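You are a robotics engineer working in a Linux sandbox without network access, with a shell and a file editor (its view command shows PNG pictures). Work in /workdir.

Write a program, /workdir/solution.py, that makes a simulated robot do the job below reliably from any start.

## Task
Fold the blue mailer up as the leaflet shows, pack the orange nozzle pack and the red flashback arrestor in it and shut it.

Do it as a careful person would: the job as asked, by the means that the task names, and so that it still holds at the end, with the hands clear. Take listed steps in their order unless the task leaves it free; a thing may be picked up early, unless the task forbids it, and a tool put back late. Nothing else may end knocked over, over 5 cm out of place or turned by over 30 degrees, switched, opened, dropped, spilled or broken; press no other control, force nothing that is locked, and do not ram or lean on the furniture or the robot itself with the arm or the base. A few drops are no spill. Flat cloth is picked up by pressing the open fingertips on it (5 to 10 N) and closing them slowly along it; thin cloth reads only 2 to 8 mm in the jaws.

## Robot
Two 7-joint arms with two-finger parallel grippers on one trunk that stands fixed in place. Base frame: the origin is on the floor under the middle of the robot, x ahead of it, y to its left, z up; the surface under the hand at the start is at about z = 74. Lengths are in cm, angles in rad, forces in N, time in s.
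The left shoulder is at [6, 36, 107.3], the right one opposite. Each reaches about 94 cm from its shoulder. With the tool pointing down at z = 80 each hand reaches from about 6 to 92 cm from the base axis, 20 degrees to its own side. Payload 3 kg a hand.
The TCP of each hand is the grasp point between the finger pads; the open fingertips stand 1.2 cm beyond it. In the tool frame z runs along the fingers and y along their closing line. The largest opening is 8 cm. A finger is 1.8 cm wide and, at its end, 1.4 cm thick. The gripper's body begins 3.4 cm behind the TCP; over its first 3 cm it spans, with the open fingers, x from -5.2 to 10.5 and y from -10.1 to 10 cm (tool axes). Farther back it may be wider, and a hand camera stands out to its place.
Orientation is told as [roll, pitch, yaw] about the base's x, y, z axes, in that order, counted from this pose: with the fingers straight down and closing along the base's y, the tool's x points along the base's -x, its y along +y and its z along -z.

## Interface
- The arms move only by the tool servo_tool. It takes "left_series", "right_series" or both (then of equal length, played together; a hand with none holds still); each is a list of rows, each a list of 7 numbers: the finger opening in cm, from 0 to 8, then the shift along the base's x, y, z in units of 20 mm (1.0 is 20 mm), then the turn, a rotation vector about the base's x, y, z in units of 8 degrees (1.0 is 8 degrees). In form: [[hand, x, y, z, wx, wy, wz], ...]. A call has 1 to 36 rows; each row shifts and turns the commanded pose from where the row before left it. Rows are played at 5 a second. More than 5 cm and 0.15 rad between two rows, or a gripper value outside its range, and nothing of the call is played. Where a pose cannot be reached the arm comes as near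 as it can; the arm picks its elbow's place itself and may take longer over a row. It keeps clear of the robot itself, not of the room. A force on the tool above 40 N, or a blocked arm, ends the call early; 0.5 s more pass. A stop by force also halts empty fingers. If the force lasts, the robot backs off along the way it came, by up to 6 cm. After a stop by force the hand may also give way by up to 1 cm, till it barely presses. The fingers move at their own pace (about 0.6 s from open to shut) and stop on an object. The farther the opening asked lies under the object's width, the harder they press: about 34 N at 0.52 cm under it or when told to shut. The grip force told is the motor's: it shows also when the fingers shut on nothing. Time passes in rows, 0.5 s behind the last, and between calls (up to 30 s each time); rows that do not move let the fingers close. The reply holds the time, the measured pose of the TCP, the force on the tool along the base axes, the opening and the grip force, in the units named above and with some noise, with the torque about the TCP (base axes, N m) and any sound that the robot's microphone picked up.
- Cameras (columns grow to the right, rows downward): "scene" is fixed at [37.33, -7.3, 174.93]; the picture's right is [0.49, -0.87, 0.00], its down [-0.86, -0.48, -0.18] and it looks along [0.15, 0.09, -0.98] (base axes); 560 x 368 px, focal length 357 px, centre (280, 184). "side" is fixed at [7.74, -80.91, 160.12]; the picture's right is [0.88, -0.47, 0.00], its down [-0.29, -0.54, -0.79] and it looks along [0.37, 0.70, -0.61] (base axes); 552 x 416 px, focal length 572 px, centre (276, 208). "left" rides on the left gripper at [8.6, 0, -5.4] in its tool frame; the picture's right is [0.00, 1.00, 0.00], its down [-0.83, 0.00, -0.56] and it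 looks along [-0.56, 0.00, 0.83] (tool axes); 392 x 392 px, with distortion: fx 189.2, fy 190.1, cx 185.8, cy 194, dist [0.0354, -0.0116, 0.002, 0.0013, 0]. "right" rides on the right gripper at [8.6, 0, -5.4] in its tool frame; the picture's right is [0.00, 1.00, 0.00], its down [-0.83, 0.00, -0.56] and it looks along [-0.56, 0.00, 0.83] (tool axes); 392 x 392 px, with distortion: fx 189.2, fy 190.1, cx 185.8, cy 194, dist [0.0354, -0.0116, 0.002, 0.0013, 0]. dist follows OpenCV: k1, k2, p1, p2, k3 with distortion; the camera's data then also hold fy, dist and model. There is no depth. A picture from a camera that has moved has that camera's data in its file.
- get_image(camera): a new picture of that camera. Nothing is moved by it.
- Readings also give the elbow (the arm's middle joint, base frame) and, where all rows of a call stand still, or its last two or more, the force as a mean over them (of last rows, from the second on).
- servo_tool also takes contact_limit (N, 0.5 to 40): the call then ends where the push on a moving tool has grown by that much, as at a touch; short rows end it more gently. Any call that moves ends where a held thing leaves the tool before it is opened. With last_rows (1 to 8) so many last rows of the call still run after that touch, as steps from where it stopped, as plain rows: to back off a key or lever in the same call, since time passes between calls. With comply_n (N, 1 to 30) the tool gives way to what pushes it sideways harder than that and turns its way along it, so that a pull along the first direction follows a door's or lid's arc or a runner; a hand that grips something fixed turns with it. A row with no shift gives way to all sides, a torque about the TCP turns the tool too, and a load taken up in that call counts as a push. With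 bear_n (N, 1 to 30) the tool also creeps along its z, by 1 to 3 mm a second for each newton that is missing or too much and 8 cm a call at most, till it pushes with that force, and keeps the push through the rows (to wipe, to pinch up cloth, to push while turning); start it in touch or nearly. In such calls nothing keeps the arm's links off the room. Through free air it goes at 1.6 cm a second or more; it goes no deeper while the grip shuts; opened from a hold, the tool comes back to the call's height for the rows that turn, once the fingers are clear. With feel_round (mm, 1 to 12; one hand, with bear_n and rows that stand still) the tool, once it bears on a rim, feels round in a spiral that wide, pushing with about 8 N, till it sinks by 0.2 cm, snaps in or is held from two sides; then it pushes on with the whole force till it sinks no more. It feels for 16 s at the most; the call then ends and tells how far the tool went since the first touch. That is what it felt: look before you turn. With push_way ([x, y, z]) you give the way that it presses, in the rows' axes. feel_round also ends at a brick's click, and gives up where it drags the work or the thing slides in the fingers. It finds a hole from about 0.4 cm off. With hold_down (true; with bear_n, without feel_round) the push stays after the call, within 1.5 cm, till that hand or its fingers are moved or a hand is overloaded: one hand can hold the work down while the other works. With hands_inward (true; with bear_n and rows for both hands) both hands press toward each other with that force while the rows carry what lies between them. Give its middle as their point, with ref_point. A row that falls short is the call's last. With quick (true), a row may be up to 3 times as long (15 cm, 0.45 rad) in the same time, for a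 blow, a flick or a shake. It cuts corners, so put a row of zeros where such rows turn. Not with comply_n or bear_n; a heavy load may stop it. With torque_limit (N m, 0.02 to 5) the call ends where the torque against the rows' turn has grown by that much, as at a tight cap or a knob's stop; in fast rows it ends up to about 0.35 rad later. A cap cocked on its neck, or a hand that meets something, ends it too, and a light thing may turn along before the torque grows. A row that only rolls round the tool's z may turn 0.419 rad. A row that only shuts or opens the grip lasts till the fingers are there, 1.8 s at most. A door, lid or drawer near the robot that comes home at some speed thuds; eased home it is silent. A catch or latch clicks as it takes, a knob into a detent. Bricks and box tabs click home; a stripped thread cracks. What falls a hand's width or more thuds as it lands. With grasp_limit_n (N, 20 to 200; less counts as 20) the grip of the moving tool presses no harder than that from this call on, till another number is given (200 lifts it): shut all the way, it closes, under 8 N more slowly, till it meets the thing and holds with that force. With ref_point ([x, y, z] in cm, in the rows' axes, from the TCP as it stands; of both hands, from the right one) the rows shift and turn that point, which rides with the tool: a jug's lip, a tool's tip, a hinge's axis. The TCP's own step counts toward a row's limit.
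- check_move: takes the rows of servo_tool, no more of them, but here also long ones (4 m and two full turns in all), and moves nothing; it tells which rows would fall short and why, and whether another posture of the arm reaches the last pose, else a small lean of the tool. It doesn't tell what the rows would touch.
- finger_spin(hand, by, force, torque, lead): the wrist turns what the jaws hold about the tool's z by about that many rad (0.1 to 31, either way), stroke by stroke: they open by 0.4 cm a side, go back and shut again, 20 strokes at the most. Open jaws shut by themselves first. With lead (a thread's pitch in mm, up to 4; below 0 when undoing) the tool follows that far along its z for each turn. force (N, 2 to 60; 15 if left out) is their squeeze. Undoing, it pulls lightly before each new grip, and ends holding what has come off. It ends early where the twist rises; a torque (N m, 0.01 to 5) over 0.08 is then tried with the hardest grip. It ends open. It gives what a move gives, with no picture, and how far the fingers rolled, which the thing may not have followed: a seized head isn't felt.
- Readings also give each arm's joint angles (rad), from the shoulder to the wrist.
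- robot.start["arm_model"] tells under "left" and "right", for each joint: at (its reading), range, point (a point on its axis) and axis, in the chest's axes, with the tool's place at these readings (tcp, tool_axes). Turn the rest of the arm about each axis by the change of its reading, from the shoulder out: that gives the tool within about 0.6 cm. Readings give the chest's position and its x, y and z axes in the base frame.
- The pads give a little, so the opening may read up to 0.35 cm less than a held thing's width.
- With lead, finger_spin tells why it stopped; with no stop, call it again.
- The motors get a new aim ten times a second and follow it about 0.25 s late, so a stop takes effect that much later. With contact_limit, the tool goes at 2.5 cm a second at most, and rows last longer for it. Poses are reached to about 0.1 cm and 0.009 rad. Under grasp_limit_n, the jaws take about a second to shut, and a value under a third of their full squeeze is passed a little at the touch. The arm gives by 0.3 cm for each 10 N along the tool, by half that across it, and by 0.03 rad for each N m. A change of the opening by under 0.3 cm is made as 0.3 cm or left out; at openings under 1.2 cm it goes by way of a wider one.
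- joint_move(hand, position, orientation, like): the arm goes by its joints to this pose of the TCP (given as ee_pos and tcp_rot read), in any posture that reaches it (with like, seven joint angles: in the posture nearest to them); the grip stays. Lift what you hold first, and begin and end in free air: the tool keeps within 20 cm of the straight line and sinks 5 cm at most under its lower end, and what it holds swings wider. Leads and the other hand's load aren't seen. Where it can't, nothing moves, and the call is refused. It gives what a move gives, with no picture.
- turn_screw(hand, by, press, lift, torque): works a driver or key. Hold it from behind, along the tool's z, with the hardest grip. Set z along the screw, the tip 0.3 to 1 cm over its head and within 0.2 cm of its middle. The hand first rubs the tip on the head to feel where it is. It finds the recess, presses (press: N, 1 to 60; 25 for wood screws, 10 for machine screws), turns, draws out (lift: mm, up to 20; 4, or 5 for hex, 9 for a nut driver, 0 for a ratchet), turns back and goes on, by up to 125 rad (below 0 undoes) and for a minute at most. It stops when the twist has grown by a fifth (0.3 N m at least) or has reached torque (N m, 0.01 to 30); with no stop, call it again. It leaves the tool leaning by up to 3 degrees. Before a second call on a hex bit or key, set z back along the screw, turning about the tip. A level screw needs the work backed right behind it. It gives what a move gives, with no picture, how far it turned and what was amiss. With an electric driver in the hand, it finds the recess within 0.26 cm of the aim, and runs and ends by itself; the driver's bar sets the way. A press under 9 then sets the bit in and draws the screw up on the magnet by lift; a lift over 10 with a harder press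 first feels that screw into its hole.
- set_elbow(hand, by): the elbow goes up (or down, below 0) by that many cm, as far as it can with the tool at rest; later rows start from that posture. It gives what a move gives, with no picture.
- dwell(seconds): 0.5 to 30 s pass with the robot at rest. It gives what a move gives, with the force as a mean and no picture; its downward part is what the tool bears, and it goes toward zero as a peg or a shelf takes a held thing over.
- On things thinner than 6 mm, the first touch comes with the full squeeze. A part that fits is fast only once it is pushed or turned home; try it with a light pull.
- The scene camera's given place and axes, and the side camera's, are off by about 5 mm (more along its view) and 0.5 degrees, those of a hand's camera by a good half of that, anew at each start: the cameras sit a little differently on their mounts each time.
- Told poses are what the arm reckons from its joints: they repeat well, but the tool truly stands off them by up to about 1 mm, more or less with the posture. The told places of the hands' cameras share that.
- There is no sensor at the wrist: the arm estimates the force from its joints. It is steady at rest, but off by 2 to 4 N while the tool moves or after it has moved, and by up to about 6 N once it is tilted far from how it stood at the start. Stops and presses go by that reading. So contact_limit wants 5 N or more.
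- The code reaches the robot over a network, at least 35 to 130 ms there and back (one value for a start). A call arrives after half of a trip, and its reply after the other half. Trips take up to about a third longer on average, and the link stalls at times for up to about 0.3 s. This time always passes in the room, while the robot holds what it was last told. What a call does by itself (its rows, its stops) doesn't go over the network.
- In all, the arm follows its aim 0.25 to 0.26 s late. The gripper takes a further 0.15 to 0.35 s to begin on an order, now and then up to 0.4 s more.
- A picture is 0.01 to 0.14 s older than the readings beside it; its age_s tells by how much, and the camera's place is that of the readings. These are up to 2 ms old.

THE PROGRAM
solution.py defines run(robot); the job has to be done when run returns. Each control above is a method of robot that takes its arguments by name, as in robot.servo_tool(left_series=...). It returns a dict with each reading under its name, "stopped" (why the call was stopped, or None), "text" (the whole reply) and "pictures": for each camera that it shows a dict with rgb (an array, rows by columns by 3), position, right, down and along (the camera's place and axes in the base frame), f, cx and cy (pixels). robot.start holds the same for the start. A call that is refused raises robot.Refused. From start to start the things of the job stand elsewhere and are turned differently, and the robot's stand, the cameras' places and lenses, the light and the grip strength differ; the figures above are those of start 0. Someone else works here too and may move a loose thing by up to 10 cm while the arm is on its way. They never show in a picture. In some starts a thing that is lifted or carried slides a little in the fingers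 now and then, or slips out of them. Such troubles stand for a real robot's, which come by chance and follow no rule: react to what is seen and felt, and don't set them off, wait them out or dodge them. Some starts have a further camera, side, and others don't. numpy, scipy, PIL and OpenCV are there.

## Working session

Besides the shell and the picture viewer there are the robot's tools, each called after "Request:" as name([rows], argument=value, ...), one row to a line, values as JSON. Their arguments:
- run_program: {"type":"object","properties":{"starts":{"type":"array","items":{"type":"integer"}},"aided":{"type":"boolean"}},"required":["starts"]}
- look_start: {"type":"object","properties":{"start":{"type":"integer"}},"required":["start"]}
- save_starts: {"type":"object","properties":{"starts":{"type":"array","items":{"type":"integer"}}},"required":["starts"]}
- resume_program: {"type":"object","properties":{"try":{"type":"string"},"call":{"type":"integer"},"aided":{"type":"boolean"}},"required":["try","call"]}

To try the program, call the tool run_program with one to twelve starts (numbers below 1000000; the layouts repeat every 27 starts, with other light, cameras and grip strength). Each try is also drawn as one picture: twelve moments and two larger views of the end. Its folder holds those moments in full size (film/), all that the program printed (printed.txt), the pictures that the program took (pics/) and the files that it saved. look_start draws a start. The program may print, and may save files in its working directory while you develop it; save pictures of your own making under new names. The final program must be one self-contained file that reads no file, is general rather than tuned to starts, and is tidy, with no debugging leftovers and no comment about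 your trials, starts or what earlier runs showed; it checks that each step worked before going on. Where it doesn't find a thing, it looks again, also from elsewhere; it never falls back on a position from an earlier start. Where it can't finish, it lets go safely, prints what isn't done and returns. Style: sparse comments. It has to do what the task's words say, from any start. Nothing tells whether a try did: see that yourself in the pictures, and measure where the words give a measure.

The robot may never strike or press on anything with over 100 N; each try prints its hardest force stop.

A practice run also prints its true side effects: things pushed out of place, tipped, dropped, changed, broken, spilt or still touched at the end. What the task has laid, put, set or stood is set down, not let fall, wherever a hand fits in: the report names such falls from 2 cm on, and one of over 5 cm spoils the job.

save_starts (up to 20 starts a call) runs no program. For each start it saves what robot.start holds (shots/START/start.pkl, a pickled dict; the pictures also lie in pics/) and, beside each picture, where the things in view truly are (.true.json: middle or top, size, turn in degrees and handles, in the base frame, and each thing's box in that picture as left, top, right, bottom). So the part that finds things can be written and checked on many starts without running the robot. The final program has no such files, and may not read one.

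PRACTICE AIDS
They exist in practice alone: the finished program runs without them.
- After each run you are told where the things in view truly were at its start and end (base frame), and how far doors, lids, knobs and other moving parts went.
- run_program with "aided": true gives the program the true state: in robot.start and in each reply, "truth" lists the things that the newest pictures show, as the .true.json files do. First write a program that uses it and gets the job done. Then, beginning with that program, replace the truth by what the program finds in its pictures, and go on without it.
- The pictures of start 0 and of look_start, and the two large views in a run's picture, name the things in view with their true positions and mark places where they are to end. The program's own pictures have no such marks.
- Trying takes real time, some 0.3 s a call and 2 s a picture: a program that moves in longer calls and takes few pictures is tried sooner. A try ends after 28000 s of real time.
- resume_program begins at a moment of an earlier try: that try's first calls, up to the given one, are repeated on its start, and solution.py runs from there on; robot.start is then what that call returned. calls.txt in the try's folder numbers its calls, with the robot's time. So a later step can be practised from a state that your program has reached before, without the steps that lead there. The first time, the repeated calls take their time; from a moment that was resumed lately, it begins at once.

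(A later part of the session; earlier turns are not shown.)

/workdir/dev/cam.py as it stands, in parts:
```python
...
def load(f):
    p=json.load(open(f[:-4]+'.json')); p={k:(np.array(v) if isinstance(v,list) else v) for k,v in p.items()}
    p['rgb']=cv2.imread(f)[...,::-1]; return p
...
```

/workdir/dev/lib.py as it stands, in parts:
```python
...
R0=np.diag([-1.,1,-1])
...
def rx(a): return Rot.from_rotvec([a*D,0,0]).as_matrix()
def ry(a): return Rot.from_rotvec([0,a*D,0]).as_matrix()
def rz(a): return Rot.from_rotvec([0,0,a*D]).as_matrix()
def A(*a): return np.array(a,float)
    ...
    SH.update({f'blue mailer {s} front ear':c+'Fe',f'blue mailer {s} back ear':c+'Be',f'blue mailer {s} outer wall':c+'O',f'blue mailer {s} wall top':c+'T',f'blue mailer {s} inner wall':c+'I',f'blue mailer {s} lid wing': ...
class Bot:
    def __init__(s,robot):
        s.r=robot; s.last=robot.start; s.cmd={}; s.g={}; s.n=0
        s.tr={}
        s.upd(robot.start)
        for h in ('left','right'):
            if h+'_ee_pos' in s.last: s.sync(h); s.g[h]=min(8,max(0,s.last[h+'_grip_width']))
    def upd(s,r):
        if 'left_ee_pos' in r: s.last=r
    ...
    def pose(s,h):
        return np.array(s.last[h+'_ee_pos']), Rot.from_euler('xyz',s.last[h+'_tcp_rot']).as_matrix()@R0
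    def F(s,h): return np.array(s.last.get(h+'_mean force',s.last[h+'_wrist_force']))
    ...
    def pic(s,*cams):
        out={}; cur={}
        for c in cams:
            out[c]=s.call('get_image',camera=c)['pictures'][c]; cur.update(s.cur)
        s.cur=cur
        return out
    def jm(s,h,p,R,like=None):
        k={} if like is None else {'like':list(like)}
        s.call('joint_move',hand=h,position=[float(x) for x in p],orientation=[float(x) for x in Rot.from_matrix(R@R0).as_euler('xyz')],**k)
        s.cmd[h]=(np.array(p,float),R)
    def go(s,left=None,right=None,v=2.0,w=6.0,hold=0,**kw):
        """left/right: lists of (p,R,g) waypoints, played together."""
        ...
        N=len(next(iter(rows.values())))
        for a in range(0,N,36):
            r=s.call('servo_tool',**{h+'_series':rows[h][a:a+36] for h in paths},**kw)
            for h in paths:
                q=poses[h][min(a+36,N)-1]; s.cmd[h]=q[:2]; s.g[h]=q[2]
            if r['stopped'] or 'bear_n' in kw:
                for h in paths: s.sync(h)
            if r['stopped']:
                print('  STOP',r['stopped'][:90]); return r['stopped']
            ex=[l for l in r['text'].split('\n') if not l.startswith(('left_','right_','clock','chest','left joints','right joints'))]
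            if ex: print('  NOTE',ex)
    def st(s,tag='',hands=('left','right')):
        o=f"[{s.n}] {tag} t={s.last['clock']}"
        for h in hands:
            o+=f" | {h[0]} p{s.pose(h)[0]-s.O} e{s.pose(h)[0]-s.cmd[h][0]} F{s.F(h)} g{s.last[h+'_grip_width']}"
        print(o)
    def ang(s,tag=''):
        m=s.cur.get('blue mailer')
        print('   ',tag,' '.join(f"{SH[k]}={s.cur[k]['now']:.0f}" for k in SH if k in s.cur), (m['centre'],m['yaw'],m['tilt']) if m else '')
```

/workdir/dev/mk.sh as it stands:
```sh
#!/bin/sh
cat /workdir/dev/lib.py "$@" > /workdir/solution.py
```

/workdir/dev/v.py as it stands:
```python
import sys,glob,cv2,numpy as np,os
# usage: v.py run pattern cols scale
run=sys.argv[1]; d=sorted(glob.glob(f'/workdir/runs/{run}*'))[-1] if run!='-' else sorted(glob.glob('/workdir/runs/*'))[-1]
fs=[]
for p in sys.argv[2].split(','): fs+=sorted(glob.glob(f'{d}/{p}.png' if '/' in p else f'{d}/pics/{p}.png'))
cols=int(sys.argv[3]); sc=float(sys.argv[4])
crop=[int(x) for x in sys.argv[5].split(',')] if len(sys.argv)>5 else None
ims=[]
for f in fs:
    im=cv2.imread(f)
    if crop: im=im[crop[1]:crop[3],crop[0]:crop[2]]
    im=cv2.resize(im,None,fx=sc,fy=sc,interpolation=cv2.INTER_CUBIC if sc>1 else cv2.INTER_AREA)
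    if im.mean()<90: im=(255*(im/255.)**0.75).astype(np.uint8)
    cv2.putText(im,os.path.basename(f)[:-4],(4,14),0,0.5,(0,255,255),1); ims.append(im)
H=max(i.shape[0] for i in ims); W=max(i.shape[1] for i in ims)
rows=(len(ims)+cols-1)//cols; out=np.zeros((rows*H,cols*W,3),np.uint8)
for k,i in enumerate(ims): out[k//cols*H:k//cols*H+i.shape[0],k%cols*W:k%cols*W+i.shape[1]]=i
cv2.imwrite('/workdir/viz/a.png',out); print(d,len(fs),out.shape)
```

Request:
run_program(starts=[7], aided=true)

```text
start 7: the program ran to its end; ended at 164 s after 40 calls; force stops 1, the hardest at 40 N; side effects: mailer is still touched; picture: runs/006_start7/film.png
truly, at the start (base frame, cm): blue mailer middle [57.5, 8.0, 74.1], turned -90.0 degrees; orange nozzle pack middle [63.2, 45.4, 74.9], turned -151.0 degrees; blue mailer inside top [57.9, 8.0, 74.3], turned -90.0 degrees; red flashback arrestor middle [65.4, -21.4, 75.0], turned 17.0 degrees; blue mailer right inner wall middle [57.5, -11.9, 74.1], turned to 0.0 degrees (shut 90.0, open 0.0); blue mailer right wall top middle [57.5, -8.5, 74.1], turned to 0.0 degrees (shut 90.0, open 0.0); blue mailer right front ear middle [48.3, -4.2, 74.1], turned to -0.0 degrees (shut 90.0, open 0.0); blue mailer right outer wall middle [57.5, -5.0, 74.1], turned to 0.0 degrees (shut 90.0, open 0.0); blue mailer left inner wall middle [57.5, 27.9, 74.1], turned to 0.0 degrees (shut 90.0, open 0.0); blue mailer left wall top middle [57.5, 24.5, 74.1], turned to 0.0 degrees (shut 90.0, open 0.0); blue mailer left front ear middle [48.3, 20.3, 74.1], turned to -0.0 degrees (shut 90.0, open 0.0); blue mailer left outer wall middle [57.5, 21.0, 74.1], turned to 0.0 degrees (shut 90.0, open 0.0); blue mailer right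 back ear middle [66.7, -4.2, 74.1], turned to 0.0 degrees (shut 90.0, open 0.0); blue mailer front wall middle [48.2, 8.0, 74.1], turned to 0.0 degrees (shut 90.0, open 0.0); blue mailer left back ear middle [66.7, 20.3, 74.1], turned to 0.0 degrees (shut 90.0, open 0.0); blue mailer back wall middle [66.8, 8.0, 74.1], turned to -0.0 degrees (shut 90.0, open 0.0)
truly, at the end (base frame, cm): blue mailer middle [52.0, 7.7, 74.1], turned -82.0 degrees; orange nozzle pack middle [63.2, 45.4, 74.9], turned -151.0 degrees; blue mailer inside top [52.4, 7.8, 74.3], turned -82.0 degrees; red flashback arrestor middle [65.4, -21.4, 75.0], turned 17.0 degrees; blue mailer front wall middle [43.9, 6.6, 76.6], turned to 50.2 degrees (shut 90.0, open 0.0); blue mailer right front ear middle [45.7, -5.5, 76.5], turned to 0.0 degrees (shut 90.0, open 0.0); blue mailer back wall middle [61.2, 9.0, 74.1], turned to 0.0 degrees (shut 90.0, open 0.0); blue mailer left outer wall middle [50.2, 20.6, 74.2], turned to 0.0 degrees (shut 90.0, open 0.0); blue mailer right outer wall middle [53.8, -5.2, 74.2], turned to 0.0 degrees (shut 90.0, open 0.0); blue mailer left front ear middle [42.3, 18.7, 76.5], turned to -0.0 degrees (shut 90.0, open 0.0); blue mailer left back ear middle [59.4, 21.1, 74.2], turned to 0.0 degrees (shut 90.0, open 0.0); blue mailer right back ear middle [62.8, -3.1, 74.2], turned to 0.1 degrees (shut 90.0, open 0.0); blue mailer left wall top middle [49.7, 24.0, 74.2], turned to -0.0 degrees (shut 90.0, open 0.0); blue mailer right wall top middle [54.3, -8.6, 74.2], turned to -0.0 degrees (shut 90.0, open 0.0); blue mailer lid middle [70.3, 10.3, 74.1], turned to -0.0 degrees (shut 90.0, open 0.0); blue mailer left inner wall middle [49.2, 27.4, 74.2], turned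 to -0.0 degrees (shut 90.0, open 0.0)
truly, parts that move: blue mailer right inner wall turns from 90 (shut) to 0 (open) degrees: 0 at the start, 0 to 0 on the way, -0 at the end; blue mailer right wall top turns from 90 (shut) to 0 (open) degrees: 0 at the start, 0 to 0 on the way, -0 at the end; blue mailer right front ear turns from 90 (shut) to 0 (open) degrees: -0 at the start, -0 to -0 on the way, 0 at the end; blue mailer right outer wall turns from 90 (shut) to 0 (open) degrees: 0 at the start, 0 to 0.3 on the way, 0 at the end; blue mailer left inner wall turns from 90 (shut) to 0 (open) degrees: 0 at the start, 0 to 0 on the way, -0 at the end; blue mailer left wall top turns from 90 (shut) to 0 (open) degrees: 0 at the start, 0 to 0 on the way, -0 at the end; blue mailer left front ear turns from 90 (shut) to 0 (open) degrees: -0 at the start, -0 to -0 on the way, -0 at the end; blue mailer left outer wall turns from 90 (shut) to 0 (open) degrees: 0 at the start, 0 to 0.4 on the way, 0 at the end
9, 74.4], -87.0, 2)
  NOTE ['stops so far: 1, the hardest at 40 N']
    back F=16 B=0 Lid=0 lFe=0 lBe=0 lO=0 lT=-0 rFe=0 rBe=0 rO=0 rT=-0 rI=-0 ([51.5, 7.9, 74.1], -87.0, 0)
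    5 s F=16 B=0 Lid=0 lFe=0 lBe=0 lO=0 lT=-0 rFe=0 rBe=0 rO=0 rT=-0 rI=-0 ([51.5, 7.9, 74.1], -87.0, 0)
  NOTE ['stops so far: 1, the hardest at 40 N']
[21] a 70 t=47.3 | r p[-9.29 -6.96  4.26] e[-0.09  0.04  0.11] F[-4.53  2.11 -1.12] g0.0
     F=50 B=1 Lid=0 lFe=0 lBe=0 lO=0 lT=-0 rFe=0 rBe=0 rO=0 rT=-0 rI=-0 ([51.5, 7.9, 74.3], -87.0, 1)
  NOTE ['stops so far: 1, the hardest at 40 N']
    back F=16 B=-0 Lid=0 lFe=0 lBe=0 lO=0 lT=-0 rFe=0 rBe=0 rO=0 rT=-0 rI=-0 ([51.4, 7.9, 74.1], -87.0, 0)
    5 s F=16 B=0 Lid=-0 lFe=0 lBe=0 lO=0 lT=-0 rFe=0 rBe=0 rO=0 rT=-0 rI=-0 ([51.4, 7.9, 74.1], -87.0, 0)
  NOTE ['stops so far: 1, the hardest at 40 N']
[25] a 90 t=60.3 | r p[-7.77 -7.    4.94] e[-0.12  0.   -0.01] F[-4.47  0.64 -1.39] g0.0
     F=65 B=2 Lid=-0 lFe=0 lBe=0 lO=0 lT=-0 rFe=0 rBe=0 rO=0 rT=-0 rI=-0 ([51.6, 7.8, 74.4], -86.0, 2)
  NOTE ['stops so far: 1, the hardest at 40 N']
    back F=32 B=0 Lid=-0 lFe=0 lBe=0 lO=0 lT=-0 rFe=0 rBe=0 rO=0 rT=-0 rI=-0 ([51.4, 7.8, 74.1], -86.0, 0)
    5 s F=32 B=0 Lid=-0 lFe=0 lBe=0 lO=0 lT=-0 rFe=0 rBe=0 rO=0 rT=-0 rI=-0 ([51.4, 7.8, 74.1], -86.0, 0)
  NOTE ['stops so far: 1, the hardest at 40 N']
[29] a 110 t=74.9 | r p[-5.98 -7.    5.31] e[-0.06  0.    0.14] F[-4.24 -0.18 -0.7 ] g0.0
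     F=92 B=0 Lid=-0 lFe=0 lBe=0 lO=0 lT=-0 rFe=0 rBe=0 rO=0 rT=-0 rI=-0 ([51.6, 7.7, 74.1], -85.0, 0)
  NOTE ['stops so far: 1, the hardest at 40 N']
    back F=46 B=0 Lid=0 lFe=0 lBe=0 lO=0 lT=-0 rFe=0 rBe=0 rO=0 rT=-0 rI=-0 ([51.5, 7.8, 74.1], -86.0, 0)
    5 s F=46 B=0 Lid=-0 lFe=0 lBe=0 lO=0 lT=-0 rFe=0 rBe=0 rO=0 rT=-0 rI=-0 ([51.5, 7.8, 74.1], -86.0, 0)
  NOTE ['stops so far: 1, the hardest at 40 N']
[33] a 130 t=91.1 | r p[-4.96 -6.67  5.3 ] e[-0.75  0.33  0.51] F[-21.09  -4.3    9.22] g0.0
     F=92 B=0 Lid=-0 lFe=0 lBe=0 lO=0 lT=-0 rFe=0 rBe=0 rO=0 rT=-0 rI=-0 ([52.3, 7.9, 74.1], -83.0, 0)
  NOTE ['stops so far: 1, the hardest at 40 N']
    back F=50 B=0 Lid=0 lFe=0 lBe=0 lO=0 lT=0 lI=-0 rFe=0 rBe=0 rO=0 rT=-0 ([52.0, 7.7, 74.1], -82.0, 0)
    5 s F=50 B=0 Lid=-0 lFe=-0 lBe=0 lO=0 lT=0 lI=-0 rFe=0 rBe=0 rO=0 rT=-0 ([52.0, 7.7, 74.1], -82.0, 0)
    35 s F=50 B=0 Lid=-0 lFe=-0 lBe=0 lO=0 lT=-0 lI=-0 rFe=0 rBe=0 rO=0 rT=-0 ([52.0, 7.7, 74.1], -82.0, 0)
    65 s F=50 B=0 Lid=-0 lFe=-0 lBe=0 lO=0 lT=-0 lI=-0 rFe=0 rBe=0 rO=0 rT=-0 ([52.0, 7.7, 74.1], -82.0, 0)
```

```bash
cd /workdir; sed -i "s/'right joints'))\]/'right joints','stops so far'))]/" dev/lib.py; head -26 runs/006_start7/printed.txt | grep -v NOTE| cut -c1-170 ; python3 dev/v.py 006 '0[1-9]*' 4 0.8
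```

```text
[2] low t=6.5 | l p[4.04 0.07 2.48] e[ 0.04  0.07 -0.02] F[ 0.36 -0.29  1.77] g0.0 | r p[-24.04 -22.09  20.01] e[-0.04 -0.09  0.01] F[0.47 0.08 0.8 ] g0.0
  STOP stopped in row 9 (left hand): the force on the tool changed by as much as was asked; the c
[3] l touch t=8.8 | l p[4.06 0.05 1.77] e[0. 0. 0.] F[-0.2 -0.1  2.7] g0.0 | r p[-24.04 -22.09  20.01] e[-0.04 -0.09  0.01] F[0.5 0.1 0.7] g0.0
[5] dragged t=14.8 | l p[-5.84  0.01  1.77] e[0. 0. 0.] F[5.2 0.2 7.2] g0.0 | r p[-24.04 -22.09  20.01] e[-0.04 -0.09  0.01] F[0.4 0.1 0.8] g0.0
[6] l hold t=16.2 | l p[-5.82  0.    1.54] e[0. 0. 0.] F[-0.07  4.15 21.64] g0.0 | r p[-24.08 -22.08  20.03] e[-0.08 -0.08  0.03] F[0.43 0.08 0.85] g0.0
     F=0 B=0 Lid=-0 lFe=0 lBe=0 lO=0 lT=-0 lI=-0 rFe=0 rBe=0 rO=0 rT=-0 ([50.4, 7.8, 74.1], -90.0, 0)
  STOP stopped in row 20 (left hand): the force on the tool passed its limit at 40 N (the reading
[9] under t=22.3 | l p[1.28 0.18 1.77] e[ 0.   -0.02  0.23] F[-1.29  3.74 31.04] g0.0 | r p[-12.7   -7.03  -1.11] e[0. 0. 0.] F[-4.27  1.44  0.72] g0.0
     F=1 B=0 Lid=-0 lFe=0 lBe=0 lO=0 lT=-0 rFe=0 rBe=0 rO=0 rT=-0 rI=-0 ([50.6, 7.7, 74.1], -89.0, 0)
[12] z t=24.6 | r p[-12.41  -7.02  -0.51] e[-0.11 -0.02 -0.01] F[-2.98  0.04  0.28] g0.0
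     F=5 B=0 Lid=-0 lFe=0 lBe=0 lO=0 lT=-0 rFe=0 rBe=0 rO=0 rT=-0 rI=-0 ([50.7, 7.8, 74.2], -89.0, 0)
[13] z t=26.6 | r p[-12.33  -7.04  -0.02] e[-0.03 -0.04 -0.02] F[-2.32  1.81 -1.09] g0.0
     F=7 B=1 Lid=-0 lFe=0 lBe=0 lO=0 lT=-0 rFe=0 rBe=0 rO=0 rT=-0 rI=-0 ([50.8, 7.7, 74.2], -89.0, 1)
[14] z t=28.6 | r p[-12.38  -7.03   0.48] e[-0.08 -0.03 -0.02] F[-3.35  0.35 -2.83] g0.0
     F=8 B=2 Lid=-0 lFe=0 lBe=0 lO=0 lT=-0 rFe=0 rBe=0 rO=0 rT=-0 rI=-0 ([50.8, 7.7, 74.3], -89.0, 2)
[15] z t=30.6 | r p[-12.35  -6.98   0.93] e[-0.05  0.02 -0.07] F[-1.73  0.09 -2.72] g0.0
     F=10 B=2 Lid=-0 lFe=0 lBe=0 lO=0 lT=-0 rFe=0 rBe=0 rO=0 rT=-0 rI=-0 ([50.8, 7.7, 74.4], -89.0, 2)
[16] z t=32.9 | r p[-12.32  -7.01   1.92] e[-0.02 -0.01 -0.08] F[-0.14  2.01 -3.95] g0.0
     F=12 B=4 Lid=-0 lFe=0 lBe=0 lO=0 lT=-0 rFe=0 rBe=0 rO=0 rT=-0 rI=-0 ([50.8, 7.7, 74.6], -89.0, 4)
[17] a 45 t=36.1 | r p[-10.83  -7.01   2.53] e[-0.23 -0.01  0.05] F[-7.58 -1.12 -1.05] g0.0
/workdir/runs/006_start7 10 (999, 1792, 3)
```

View /workdir/viz/a.png

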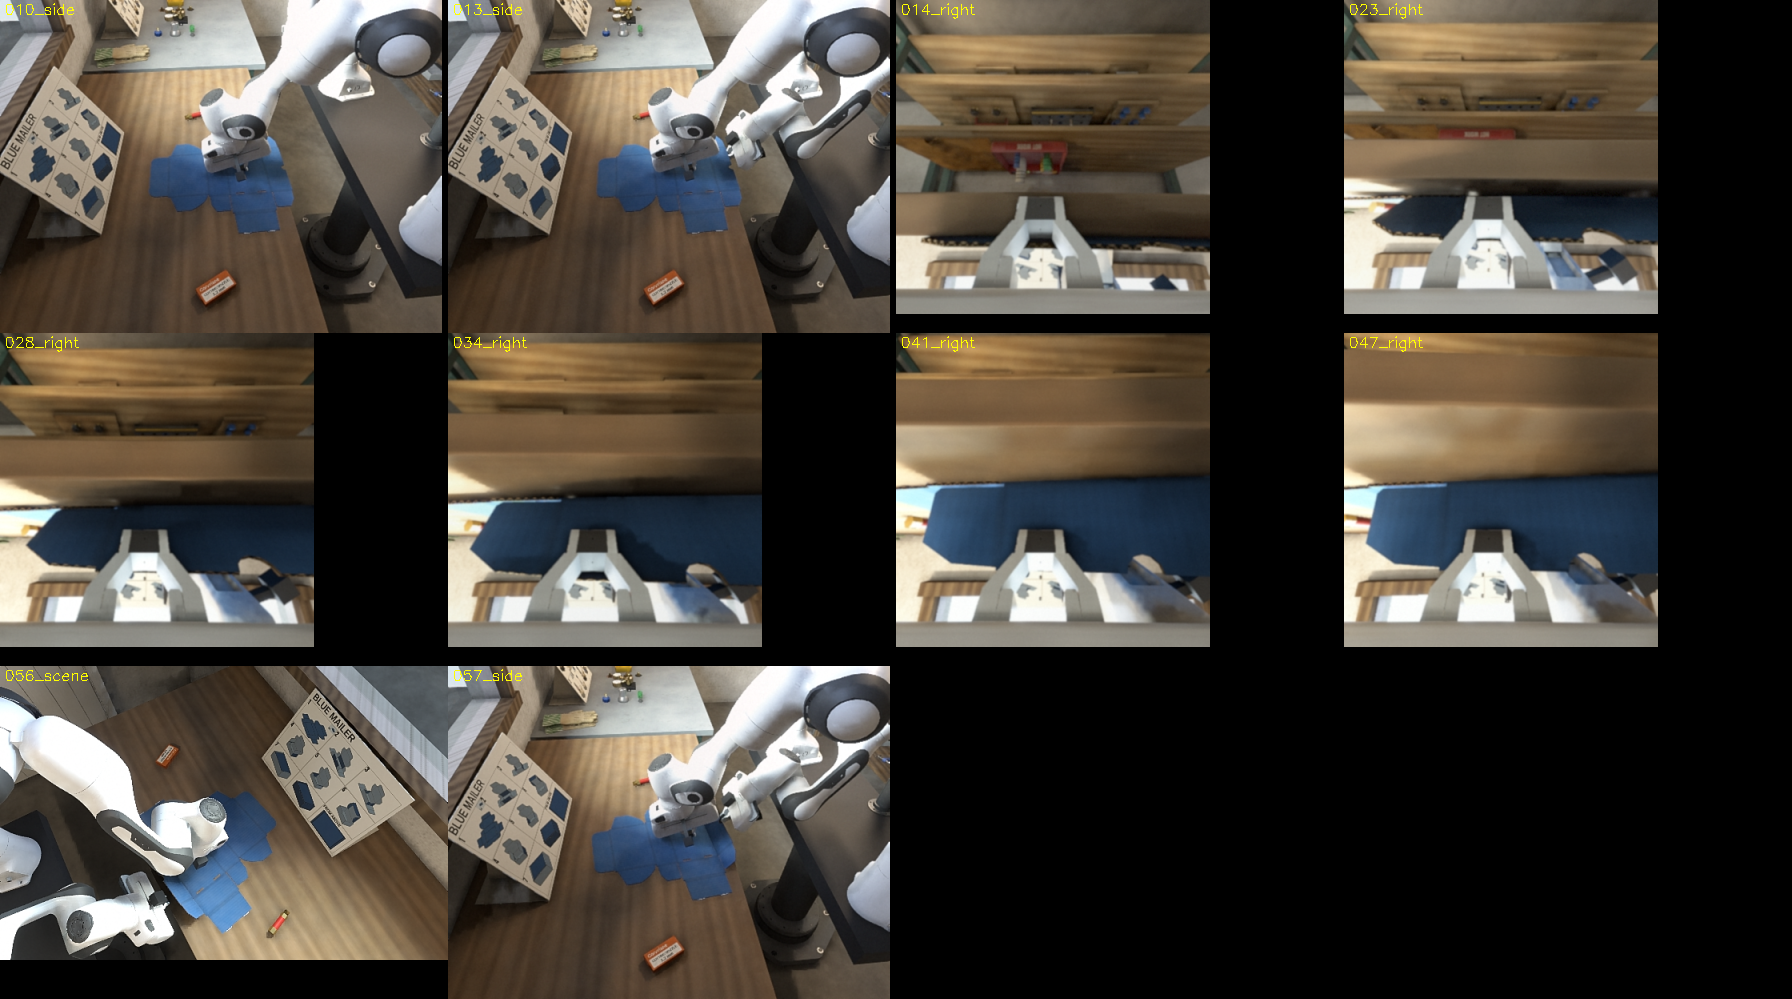

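```bash
cd /workdir; cat > dev/e4.py <<'E'
import pickle
def run(robot):
    b=Bot(robot); O=b.O=A(0,0,74.0)
    out=[]
    pts=np.array([[x,y,z] for x in (-5.2,5) for y in (-10.1,10.1) for z in (-3.4,-9)]+[[10.5,y,z] for y in(-2.5,2.5) for z in (-3.4,-9)]+[[x,y,1.2] for x in(-1,1) for y in (-1.4,1.4)])
    P=A(48,-38,0)
    b.go(right=(A(48,-38,95),R0,0),v=3)
    tests=[(0,0)]+[(0,a) for a in (5,10,15,20,25,30,40,50,60,70,80)]+[(180,a) for a in (5,10,20,30,40,50,60,65,70,75,80)]+[(90,a) for a in (5,10,15,20,25,30,40,50,60)]+[(270,a) for a in (10,20,30,45,60)]+[(az,a) for az in (45,135,160,200,225,315) for a in (20,35,50,65)]
    for az,a in tests:
        n=A(np.sin(a*D)*np.cos(az*D),np.sin(a*D)*np.sin(az*D),np.cos(a*D))
        # lean always toward the right rear
        Rt=Rot.from_rotvec(a*D*A(np.sin(az*D),-np.cos(az*D),0)).as_matrix()
        R=R0@Rt
        if a>0:
            z=R[:,2]; R=rz(60-np.arctan2(z[1],z[0])/D)@R
        h=-(pts@R.T)[:,2].min()
        try: b.jm('right',P+A(0,0,74+14+h),R)
        except robot.Refused as e: print(az,a,'refused'); continue
        b.go(right=(P+A(0,0,74+h+0.7),),v=3,hold=2)
        s=b.go(right=(P+A(0,0,74+0.2),),v=0.12 if h<3 else 0.2,contact_limit=5)
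        b.go(right=(None,),hold=2)
        p,Rm=b.pose('right'); out.append((az,a,p,Rm,b.F('right')))
        print(az,a,'h=%.2f'%(p[2]-74),Rm.T@A(0,0,-1),b.F('right'),bool(s))
        b.go(right=(P+A(0,0,74+14+h),),v=4)
    pickle.dump(out,open('probe.pkl','wb'))
E
sed -i "s/print('  STOP',r\['stopped'\]\[:90\]); return/s.quiet or print('  STOP',r['stopped'][:90]); return/; s/^class Bot:/class Bot:\n    quiet=False/" dev/lib.py; sed -i 's/    out=\[\]/    out=[]; b.quiet=True/' dev/e4.py; echo "    print('.'*2500)" >> dev/e4.py; dev/mk.sh dev/e4.py
```

```text
(no output)
```

Request:
run_program(starts=[24])

```text
start 24: the program ran to its end; ended at 569 s after 306 calls; force stops 4, the hardest at 40 N; side effects: none; picture: runs/007_start24/film.png
truly, at the start (base frame, cm): blue mailer middle [57.5, 13.0, 74.1], turned -90.0 degrees; orange nozzle pack middle [66.2, 44.3, 74.9], turned 162.0 degrees; blue mailer inside top [57.9, 13.0, 74.3], turned -90.0 degrees; red flashback arrestor middle [66.0, -15.8, 75.0], turned -77.0 degrees; blue mailer left inner wall middle [57.5, 32.9, 74.1], turned to 0.0 degrees (shut 90.0, open 0.0); blue mailer left wall top middle [57.5, 29.5, 74.1], turned to 0.0 degrees (shut 90.0, open 0.0); blue mailer left outer wall middle [57.5, 26.0, 74.1], turned to 0.0 degrees (shut 90.0, open 0.0); blue mailer right inner wall middle [57.5, -6.9, 74.1], turned to 0.0 degrees (shut 90.0, open 0.0); blue mailer right wall top middle [57.5, -3.5, 74.1], turned to 0.0 degrees (shut 90.0, open 0.0); blue mailer left back ear middle [66.7, 25.3, 74.1], turned to 0.0 degrees (shut 90.0, open 0.0); blue mailer left front ear middle [48.3, 25.3, 74.1], turned to -0.0 degrees (shut 90.0, open 0.0); blue mailer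 right outer wall middle [57.5, 0.0, 74.1], turned to 0.0 degrees (shut 90.0, open 0.0); blue mailer right back ear middle [66.7, 0.8, 74.1], turned to 0.0 degrees (shut 90.0, open 0.0); blue mailer right front ear middle [48.3, 0.8, 74.1], turned to -0.0 degrees (shut 90.0, open 0.0); blue mailer left lid wing middle [76.0, 24.1, 74.1], turned to 0.0 degrees (shut 90.0, open 0.0); blue mailer right lid wing middle [76.0, 2.0, 74.1], turned to 0.0 degrees (shut 90.0, open 0.0)
truly, at the end (base frame, cm): blue mailer middle [57.5, 13.0, 74.1], turned -90.0 degrees; orange nozzle pack middle [66.2, 44.3, 74.9], turned 162.0 degrees; blue mailer inside top [57.9, 13.0, 74.3], turned -90.0 degrees; red flashback arrestor middle [66.0, -15.8, 75.0], turned -77.0 degrees; blue mailer left inner wall middle [57.5, 32.9, 74.1], turned to 0.0 degrees (shut 90.0, open 0.0); blue mailer left wall top middle [57.5, 29.5, 74.1], turned to 0.0 degrees (shut 90.0, open 0.0); blue mailer left outer wall middle [57.5, 26.0, 74.1], turned to 0.0 degrees (shut 90.0, open 0.0); blue mailer left back ear middle [66.7, 25.3, 74.1], turned to 0.0 degrees (shut 90.0, open 0.0); blue mailer left front ear middle [48.3, 25.3, 74.1], turned to -0.0 degrees (shut 90.0, open 0.0); blue mailer left lid wing middle [76.0, 24.1, 74.1], turned to 0.0 degrees (shut 90.0, open 0.0); blue mailer back wall middle [66.8, 13.0, 74.1], turned to -0.0 degrees (shut 90.0, open 0.0); blue mailer front wall middle [48.2, 13.0, 74.1], turned to 0.0 degrees (shut 90.0, open 0.0); blue mailer right inner wall middle [57.5, -6.9, 74.1], turned to 0.0 degrees (shut 90.0, open 0.0); blue mailer lid middle [75.9, 13.0, 74.1], turned to -0.0 degrees (shut 90.0, open 0.0); blue mailer right wall top middle [57.5, -3.5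, 74.1], turned to 0.0 degrees (shut 90.0, open 0.0); blue mailer tuck flap middle [84.7, 13.0, 74.1], turned to -0.0 degrees (shut 90.0, open 0.0)
truly, parts that move: blue mailer left inner wall turns from 90 (shut) to 0 (open) degrees: 0 at the start, 0 to 0 on the way, 0 at the end; blue mailer left wall top turns from 90 (shut) to 0 (open) degrees: 0 at the start, 0 to 0 on the way, 0 at the end; blue mailer left outer wall turns from 90 (shut) to 0 (open) degrees: 0 at the start, 0 to 0 on the way, 0 at the end; blue mailer right inner wall turns from 90 (shut) to 0 (open) degrees: 0 at the start, 0 to 0 on the way, 0 at the end; blue mailer right wall top turns from 90 (shut) to 0 (open) degrees: 0 at the start, 0 to 0 on the way, 0 at the end; blue mailer left back ear turns from 90 (shut) to 0 (open) degrees: 0 at the start, 0 to 0 on the way, 0 at the end; blue mailer left front ear turns from 90 (shut) to 0 (open) degrees: -0 at the start, -0 to -0 on the way, -0 at the end; blue mailer right outer wall turns from 90 (shut) to 0 (open) degrees: 0 at the start, 0 to 0 on the way, 0 at the end
.............................................................................................................................................................................................................................................................................................................................................................................................................................................................................................................................................................................................................................................................................................................................................................................................................................................................................................................................................................................................................................................................................................................................................................................................................................................................................................................................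......................................................................................................................................................................................................................................................................................................................................................................................................................................................................................................................................................................................................................................................................................................................................................................................................................................................................................................................................................................................................................................................................................................................................................................................................................................................................
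```

```bash
cd /workdir; cut -c1-100 runs/007*/printed.txt; ls runs/007*
```

```text
0 0 h=1.25 [0. 0. 1.] [ 0.08 -0.08  1.1 ] True
0 5 h=1.31 [0.08 0.   1.  ] [-2.34 -0.63 -0.93] True
0 10 h=1.37 [ 0.17 -0.    0.99] [-1.69 -0.56 -1.28] True
0 15 h=1.42 [0.26 0.   0.97] [-0.06  1.05 -0.49] True
0 20 h=1.48 [ 0.34 -0.    0.94] [-1.64 -0.73 -0.18] True
0 25 h=1.48 [0.42 0.   0.91] [-0.39 -0.92  0.71] True
0 30 h=1.53 [0.5  0.   0.87] [-1.21 -1.03 -2.16] True
0 40 h=2.40 [ 0.64 -0.    0.77] [-0.07 -1.19 -1.25] True
0 50 h=4.12 [ 0.76 -0.    0.65] [2.41 0.22 0.41] True
0 60 h=5.93 [ 0.86 -0.    0.51] [ 0.5  -2.19 -1.06] True
0 70 h=7.86 [ 0.94 -0.    0.34] [ 1.44 -2.47 -0.66] True
0 80 h=9.54 [0.98 0.   0.18] [ 3.65 -0.38 -2.27] True
180 5 h=1.31 [-0.09  0.    1.  ] [-1.63 -0.57 -1.03] True
180 10 h=1.38 [-0.17  0.    0.99] [-1.17 -2.    0.2 ] True
180 20 h=1.46 [-0.34  0.    0.94] [ 0.37 -0.54 -2.01] True
180 30 h=1.53 [-0.5  -0.    0.87] [ 0.57 -1.75 -0.84] True
180 40 h=1.51 [-0.64  0.    0.77] [ 0.93 -2.63 -0.22] True
180 50 h=1.48 [-0.76 -0.    0.64] [-2.04 -1.42 -1.86] True
180 60 h=2.23 [-0.86 -0.    0.5 ] [-0.66 -1.78 -1.21] True
180 65 h=2.81 [-0.91 -0.    0.42] [-0.08 -1.14 -2.08] True
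180 70 h=3.36 [-0.94 -0.    0.34] [-0.54 -1.77 -0.97] True
180 75 h=3.88 [-0.97 -0.    0.26] [-0.12  0.71 -1.29] True
180 80 h=4.33 [-0.98 -0.    0.18] [ 0.59 -0.11 -3.45] True
90 5 h=1.35 [0.   0.08 1.  ] [-0.69 -2.46 -0.73] True
90 10 h=1.47 [0.   0.17 0.99] [-0.5  -2.18 -1.18] True
90 15 h=1.56 [0.01 0.26 0.97] [-0.91 -0.69  1.1 ] True
90 20 h=1.64 [0.   0.34 0.94] [-0.5  -0.1  -2.41] True
90 25 h=1.71 [0.   0.42 0.91] [-1.46 -1.25 -0.15] True
90 30 h=1.80 [0.   0.5  0.87] [-3.07 -2.57 -1.2 ] True
90 40 h=3.33 [0.   0.64 0.77] [ 1.09 -1.65 -1.74] True
90 50 h=4.93 [-0.    0.76  0.65] [-0.49 -1.49 -1.77] True
90 60 h=6.56 [0.   0.86 0.5 ] [ 0.08 -1.93 -2.27] True
270 10 h=1.46 [ 0.   -0.17  0.99] [-0.54 -1.97 -1.17] True
270 20 h=1.66 [-0.   -0.34  0.94] [-0.37 -0.97  0.31] True
270 30 h=1.78 [-0.   -0.5   0.87] [-0.11 -2.94  0.17] True
270 45 h=4.16 [-0.   -0.7   0.71] [ 0.12 -0.79  0.09] True
270 60 h=6.50 [ 0.   -0.86  0.5 ] [ 0.59 -2.02  0.77] True
45 20 h=1.72 [0.24 0.24 0.94] [-1.82 -1.39  0.82] True
45 35 h=1.98 [0.41 0.4  0.82] [ 0.27 -1.43 -0.39] True
45 50 h=3.24 [0.54 0.54 0.64] [-0.26 -1.28 -0.42] True
45 65 h=5.34 [0.64 0.64 0.42] [-0.5  -0.7  -3.48] True
135 20 h=1.71 [-0.24  0.24  0.94] [-0.83 -2.56 -0.48] True
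135 35 h=1.95 [-0.41  0.4   0.82] [-2.14 -1.08 -1.04] True
135 50 h=3.51 [-0.54  0.54  0.64] [-0.27 -0.99 -0.01] True
135 65 h=6.25 [-0.64  0.64  0.42] [ 2.04 -1.29 -2.2 ] True
160 20 h=1.60 [-0.32  0.12  0.94] [-0.64 -0.2  -0.39] True
160 35 h=1.76 [-0.54  0.19  0.82] [ 0.36 -2.52 -0.53] True
160 50 h=1.80 [-0.72  0.26  0.64] [ 0.19 -2.86 -3.4 ] True
160 65 h=3.02 [-0.85  0.31  0.42] [ 2.32 -1.16 -1.65] True
200 20 h=1.60 [-0.32 -0.12  0.94] [-0.12  0.68 -1.93] True
200 35 h=1.80 [-0.54 -0.2   0.82] [-1.53 -0.93 -0.54] True
200 50 h=1.82 [-0.72 -0.26  0.65] [-1.03 -0.71 -1.94] True
200 65 h=3.04 [-0.85 -0.31  0.42] [ 0.62 -0.43 -1.48] True
225 20 h=1.73 [-0.24 -0.24  0.94] [-0.09 -1.62 -1.05] True
225 35 h=1.97 [-0.4  -0.4   0.82] [ 0.7  -0.98 -2.31] True
225 50 h=3.19 [-0.54 -0.54  0.65] [-0.83 -3.06  0.79] True
225 65 h=5.45 [-0.64 -0.64  0.42] [-0.61 -2.05 -0.28] True
315 20 h=1.73 [ 0.24 -0.24  0.94] [-2.12 -1.19  0.98] True
315 35 h=1.96 [ 0.41 -0.4   0.82] [-0.64 -1.53  0.06] True
315 50 h=3.53 [ 0.54 -0.54  0.65] [ 0.99 -0.37  0.86] True
315 65 h=5.46 [ 0.64 -0.64  0.43] [ 0.69 -0.88  0.16] True
....................................................................................................
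calls.txt
film
film.png
pics
printed.txt
probe.pkl
solution.py
```

```bash
cd /workdir; cat > dev/kin.py <<'E'
import numpy as np, pickle
from scipy.spatial.transform import Rotation as Rot
ST=pickle.load(open('/workdir/shots/0/start.pkl','rb')); AM=ST['arm_model']; CH=np.array([0,0,107.3])
def rod(a,t):
    K=np.array([[0,-a[2],a[1]],[a[2],0,-a[0]],[-a[1],a[0],0]]); return np.eye(3)+np.sin(t)*K+(1-np.cos(t))*K@K
M={h:{k:np.array(v,float) for k,v in AM[h].items()} for h in AM}
for h in M: M[h]['axis']/=np.linalg.norm(M[h]['axis'],axis=1)[:,None]
def fk(h,q):
    m=M[h]; R=np.eye(3); t=np.zeros(3); P=[];Ax=[];T=[]
    for i in range(7):
        p=R@m['point'][i]+t; a=R@m['axis'][i]; P.append(p+CH); Ax.append(a)
        Ri=rod(a,q[i]-m['at'][i]); R=Ri@R; t=Ri@(t-p)+p; T.append((R,t+CH))
    return R@m['tcp']+t+CH, R@m['tool_axes'].T, np.array(P), np.array(Ax), T
def ik(h,p,R,q0,it=60,pull=0.0):
    q=np.array(q0,float); lo,hi=M[h]['range'].T; mid=(lo+hi)/2
    for _ in range(it):
        pc,Rc,P,Ax,_T=fk(h,q)
        e=np.r_[(p-pc)/30,Rot.from_matrix(R@Rc.T).as_rotvec()]
        if np.linalg.norm(e)<3e-4: break
        J=np.vstack([np.cross(Ax,pc-P).T/30,Ax.T])
        w=np.clip(np.minimum(q-lo,hi-q)/0.4,0.03,1); 
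        dq=w*(J.T@np.linalg.solve((J*w)@J.T+1e-4*np.eye(6),e))
        n=np.abs(dq).max(); q=np.clip(q+dq*min(1,0.3/n),lo,hi)
    pc,Rc,P,Ax,_T=fk(h,q)
    return q,np.linalg.norm(p-pc)+30*np.linalg.norm(Rot.from_matrix(R@Rc.T).as_rotvec())
E
cat > dev/e5.py <<'E'
def run(robot):
    b=Bot(robot); c=b.tr['blue mailer']['centre']; O=b.O=A(c[0],c[1],74.0)
    # photos of the right hand
    b.go(left=(A(52,20,102),rz(-90)@R0,8),right=(A(52,-12,90),R0,3),v=3,hold=2)
    b.go(right=(A(52,-4,88),),hold=1)
    for yaw in (0,45,90,-45,-90):
        b.go(right=(None,rz(yaw)@R0),hold=2); b.pic('left'); print(b.pose('right')[0],b.last['right_tcp_rot'])
    b.go(left=(O+A(2,3,20),rx(-20)@R0,8),right=(O+A(-14,-12,20),R0,0),v=3)
    b.go(left=(O+A(2.5,3,20),ry(15)@R0,8),v=3)
    b.go(left=(O+A(2.5,3,2.5),),hold=2)
    b.go(left=(O+A(2.5,3,0.5),),v=0.15,contact_limit=5); b.st('l touch')
    b.go(left=(None,),hold=3,bear_n=20,push_way=[0,0,-1]); b.st('l hold'); 
    b.pic('scene'); b.ang()
    Rr=rz(180)@R0
    b.go(right=(O+A(-22,-12,20),ry(-15)@rz(90)@R0,0),v=3)
    b.pic('side')
E
cat > dev/t.py <<'E'
import sys; sys.path.insert(0,'/workdir/dev')
from lib import *; from kin import *
for h in M:
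    p,R,P,Ax,T=fk(h,M[h]['at']); print(p,R,P,Ax,sep='\n')
E
python3 dev/t.py | head -20; python3 - <<'E'
import os
for g in ('egl','osmesa'):
    import subprocess
    print(g,subprocess.run(['python3','-c','import mujoco;m=mujoco.MjModel.from_xml_string("<mujoco/>");r=mujoco.Renderer(m);print(mujoco.__version__)'],env={**os.environ,'MUJOCO_GL':g},capture_output=True,text=True).stdout)
E
which gcc g++ cc clang; dev/mk.sh dev/e5.py
```

```text
[ 43.17  32.1  104.47]
[[-1.  0.  0.]
 [ 0.  1. -0.]
 [-0. -0. -1.]]
[[  6.    36.   107.3 ]
 [  6.    36.   107.3 ]
 [ -9.41  36.94 134.87]
 [ -2.25  36.15 138.9 ]
 [ 34.4   32.84 125.17]
 [ 34.4   32.84 125.17]
 [ 43.17  32.1  114.47]]
[[ 0.    0.   -1.  ]
 [ 0.06  1.    0.  ]
 [ 0.49 -0.03 -0.87]
 [ 0.1   1.    0.02]
 [-0.84  0.07  0.54]
 [ 0.08  1.   -0.  ]
 [-0.    0.    1.  ]]
[ 47.82  -8.1  106.18]
[[-1. -0.  0.]
egl 
osmesa which: no gcc in (/usr/local/sbin:/usr/local/bin:/usr/sbin:/usr/bin:/sbin:/bin)
which: no g++ in (/usr/local/sbin:/usr/local/bin:/usr/sbin:/usr/bin:/sbin:/bin)
which: no cc in (/usr/local/sbin:/usr/local/bin:/usr/sbin:/usr/bin:/sbin:/bin)
which: no clang in (/usr/local/sbin:/usr/local/bin:/usr/sbin:/usr/bin:/sbin:/bin)
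```

```bash
cd /workdir; cat >> dev/lib.py <<'E'
def tipz(R,g):
    """height of the TCP over the lowest fingertip corner"""
    pts=np.array([[x,y,1.22] for x in(-.9,.9) for y in (-g/2-1.43,g/2+1.43)])
    return -(pts@R.T)[:,2].min()
E
cat > dev/e5.py <<'E'
def run(robot):
    b=Bot(robot); c=b.tr['blue mailer']['centre']; O=b.O=A(c[0],c[1],74.0)
    b.go(left=(A(52,20,102),rz(-90)@R0,8),right=(A(52,-12,90),R0,3),v=3,hold=2)
    b.go(right=(A(52,-6,86),),hold=1)
    for yaw in (0,45,90):
        b.go(right=(None,rz(yaw)@R0),hold=2); b.pic('left')
    Rl=rx(-30)@rz(-90)@R0; Rr=rx(0)@ry(-3)@rz(90)@R0
    b.go(left=(O+A(0,8,20),Rl,8),right=(O+A(-10,-9,15),Rr,8),v=3)
    zl=tipz(Rl,8)+0.3
    b.go(left=(O+A(0,6,zl+1),),right=(O+A(-9.5,-7,3),),hold=2)
    b.go(left=(O+A(0,6,zl-0.5),),v=0.3,hold=3); b.st('l hold'); 
    b.pic('scene'); b.ang()
    z=tipz(Rr,8)
    b.go(right=(O+A(-9.2,-7,z+0.03),),v=0.5,hold=3); b.st('down')
    b.go(right=(None,),hold=6,bear_n=10,push_way=[1,0,0]); b.st('bear'); b.ang()
    b.pic('right')
    H=O+A(-6.15,0,0.15); p0,R1=b.cmd['right']
    for a in (3,6,10,15,20,30):
        Q=ry(a); b.go(right=(H+Q@(p0-H),R1),v=0.1,bear_n=10,push_way=list(Q@A(1,0,0))); b.st('up',['right']); b.ang()
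    b.pic('right')
E
dev/mk.sh dev/e5.py
```

```text
(no output)
```

Request:
run_program(starts=[0], aided=true)

```text
start 0: the program ran to its end; ended at 32 s after 22 calls; force stops 0; side effects: mailer is still touched; mailer front is still touched; picture: runs/008_start0/film.png
truly, at the start (base frame, cm): blue mailer middle [47.5, 8.0, 74.1], turned -90.0 degrees; orange nozzle pack middle [52.2, 41.3, 74.9], turned 89.0 degrees; blue mailer inside top [47.9, 8.0, 74.3], turned -90.0 degrees; red flashback arrestor middle [57.6, -24.7, 75.0], turned -64.0 degrees; blue mailer left inner wall middle [47.5, 27.9, 74.1], turned to 0.0 degrees (shut 90.0, open 0.0); blue mailer left wall top middle [47.5, 24.5, 74.1], turned to 0.0 degrees (shut 90.0, open 0.0); blue mailer right wall top middle [47.5, -8.5, 74.1], turned to 0.0 degrees (shut 90.0, open 0.0); blue mailer right outer wall middle [47.5, -5.0, 74.1], turned to 0.0 degrees (shut 90.0, open 0.0); blue mailer right inner wall middle [47.5, -11.9, 74.1], turned to 0.0 degrees (shut 90.0, open 0.0); blue mailer left outer wall middle [47.5, 21.0, 74.1], turned to 0.0 degrees (shut 90.0, open 0.0); blue mailer left front ear middle [38.3, 20.3, 74.1], turned to -0.0 degrees (shut 90.0, open 0.0); blue mailer right back ear middle [56.7, -4.2, 74.1], turned to 0.0 degrees (shut 90.0, open 0.0); blue mailer right front ear middle [38.3, -4.2, 74.1], turned to -0.0 degrees (shut 90.0, open 0.0); blue mailer left back ear middle [56.7, 20.3, 74.1], turned to 0.0 degrees (shut 90.0, open 0.0); blue mailer back wall middle [56.8, 8.0, 74.1], turned to -0.0 degrees (shut 90.0, open 0.0); blue mailer front wall middle [38.2, 8.0, 74.1], turned to 0.0 degrees (shut 90.0, open 0.0)
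truly, at the end (base frame, cm): blue mailer middle [48.4, 8.3, 74.1], turned -86.0 degrees; orange nozzle pack middle [52.2, 41.3, 74.9], turned 89.0 degrees; blue mailer inside top [48.8, 8.3, 74.3], turned -86.0 degrees; red flashback arrestor middle [57.6, -24.7, 75.0], turned -64.0 degrees; blue mailer right front ear middle [40.1, -4.6, 74.2], turned to 0.0 degrees (shut 90.0, open 0.0); blue mailer left outer wall middle [47.5, 21.2, 74.2], turned to 0.0 degrees (shut 90.0, open 0.0); blue mailer front wall middle [39.1, 7.6, 74.1], turned to 0.0 degrees (shut 90.0, open 0.0); blue mailer right outer wall middle [49.3, -4.7, 74.2], turned to 0.1 degrees (shut 90.0, open 0.0); blue mailer left wall top middle [47.3, 24.7, 74.2], turned to -0.0 degrees (shut 90.0, open 0.0); blue mailer left front ear middle [38.4, 19.9, 74.2], turned to 0.0 degrees (shut 90.0, open 0.0); blue mailer back wall middle [57.7, 8.9, 74.1], turned to 0.0 degrees (shut 90.0, open 0.0); blue mailer left back ear middle [56.7, 21.1, 74.2], turned to 0.0 degrees (shut 90.0, open 0.0); blue mailer right wall top middle [49.5, -8.2, 74.2], turned to -0.0 degrees (shut 90.0, open 0.0); blue mailer left inner wall middle [47.0, 28.1, 74.2], turned to -0.0 degrees (shut 90.0, open 0.0); blue mailer right inner wall middle [49.8, -11.6, 74.2], turned to -0.0 degrees (shut 90.0, open 0.0); blue mailer right back ear middle [58.4, -3.3, 74.2], turned to 0.0 degrees (shut 90.0, open 0.0)
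truly, parts that move: blue mailer left inner wall turns from 90 (shut) to 0 (open) degrees: 0 at the start, 0 to 0 on the way, -0 at the end; blue mailer left wall top turns from 90 (shut) to 0 (open) degrees: 0 at the start, 0 to 0 on the way, -0 at the end; blue mailer right wall top turns from 90 (shut) to 0 (open) degrees: 0 at the start, 0 to 0 on the way, -0 at the end; blue mailer right outer wall turns from 90 (shut) to 0 (open) degrees: 0 at the start, 0 to 0.1 on the way, 0.1 at the end; blue mailer right inner wall turns from 90 (shut) to 0 (open) degrees: 0 at the start, 0 to 0 on the way, -0 at the end; blue mailer left outer wall turns from 90 (shut) to 0 (open) degrees: 0 at the start, 0 to 0 on the way, 0 at the end; blue mailer left front ear turns from 90 (shut) to 0 (open) degrees: -0 at the start, -0 to -0 on the way, 0 at the end; blue mailer right back ear turns from 90 (shut) to 0 (open) degrees: 0 at the start, 0 to 0 on the way, 0 at the end
[11] l hold t=19.2 | l p[0.05 5.99 1.79] e[ 0.05 -0.01  0.48] F[-3.13  1.35 12.31] g7.98 | r p[-9.5  -7.05  3.04] e[ 0.   -0.05  0.04] F[ 0.25 -0.06  0.54] g8.01
     F=0 B=0 lFe=0 lBe=0 lO=0 lT=-0 lI=-0 lW=0 rFe=-0 rO=-0 rT=-0 rI=-0 ([47.5, 8.0, 74.1], -90.0, 0)
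[13] down t=21.2 | l p[0.05 5.99 1.79] e[ 0.05 -0.01  0.48] F[-3.04  1.35 12.21] g7.98 | r p[-9.19 -7.08  1.56] e[ 0.01 -0.08  0.03] F[ 0.22 -0.41  0.35] g8.01
[14] bear t=23.2 | l p[0.17 6.07 1.78] e[0.17 0.07 0.47] F[-1.24  1.68 11.46] g8.01 | r p[-8.02 -7.16  1.49] e[0. 0. 0.] F[-3.98 -1.44  1.4 ] g8.01
     F=0 B=0 lFe=0 lBe=0 lO=0 lT=-0 lI=-0 rFe=0 rBe=0 rO=0 rT=-0 rI=-0 ([47.8, 8.1, 74.1], -89.0, 0)
[16] up t=24.4 | r p[-7.78 -7.17  1.53] e[0. 0. 0.] F[-6.5 -3.7  1. ] g8.01
     F=0 B=-0 lFe=0 lBe=0 lO=0 lT=-0 lI=-0 rFe=0 rBe=0 rO=0 rT=-0 rI=-0 ([48.0, 8.2, 74.1], -88.0, 0)
[17] up t=25.4 | r p[-7.63 -7.15  1.6 ] e[0. 0. 0.] F[-4.6 -2.3 -0.3] g8.01
     F=1 B=0 lFe=0 lBe=0 lO=0 lT=-0 lI=-0 rFe=0 rBe=0 rO=0 rT=-0 rI=-0 ([48.1, 8.2, 74.1], -88.0, 0)
[18] up t=26.6 | r p[-7.36 -7.04  1.82] e[0. 0. 0.] F[-4.   0.1 -0.9] g8.01
     F=2 B=0 lFe=0 lBe=0 lO=0 lT=-0 lI=-0 rFe=0 rBe=0 rO=0 rT=0 rI=-0 ([48.3, 8.3, 74.1], -87.0, 0)
[19] up t=27.8 | r p[-6.95 -7.15  1.86] e[0. 0. 0.] F[-1.   0.  -1.1] g8.01
     F=1 B=0 lFe=0 lBe=0 lO=0 lT=-0 lI=-0 rFe=0 rBe=0 rO=0 rT=0 rI=-0 ([48.4, 8.3, 74.1], -86.0, 0)
[20] up t=29.6 | r p[-6.33 -7.11  1.7 ] e[0. 0. 0.] F[-3.6  0.5  4.1] g8.01
     F=0 B=0 lFe=0 lBe=0 lO=0 lT=-0 lI=-0 rFe=0 rBe=0 rO=0 rT=-0 rI=-0 ([48.4, 8.3, 74.1], -86.0, 0)
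[21] up t=32.2 | r p[-6.08 -7.16  1.71] e[0. 0. 0.] F[-3.2  2.6  4.6] g8.01
     F=0 B=0 lFe=0 lBe=0 lO=0 lT=-0 lI=-0 rFe=0 rBe=0 rO=0 rT=-0 rI=-0 ([48.4, 8.3, 74.1], -86.0, 0)
```

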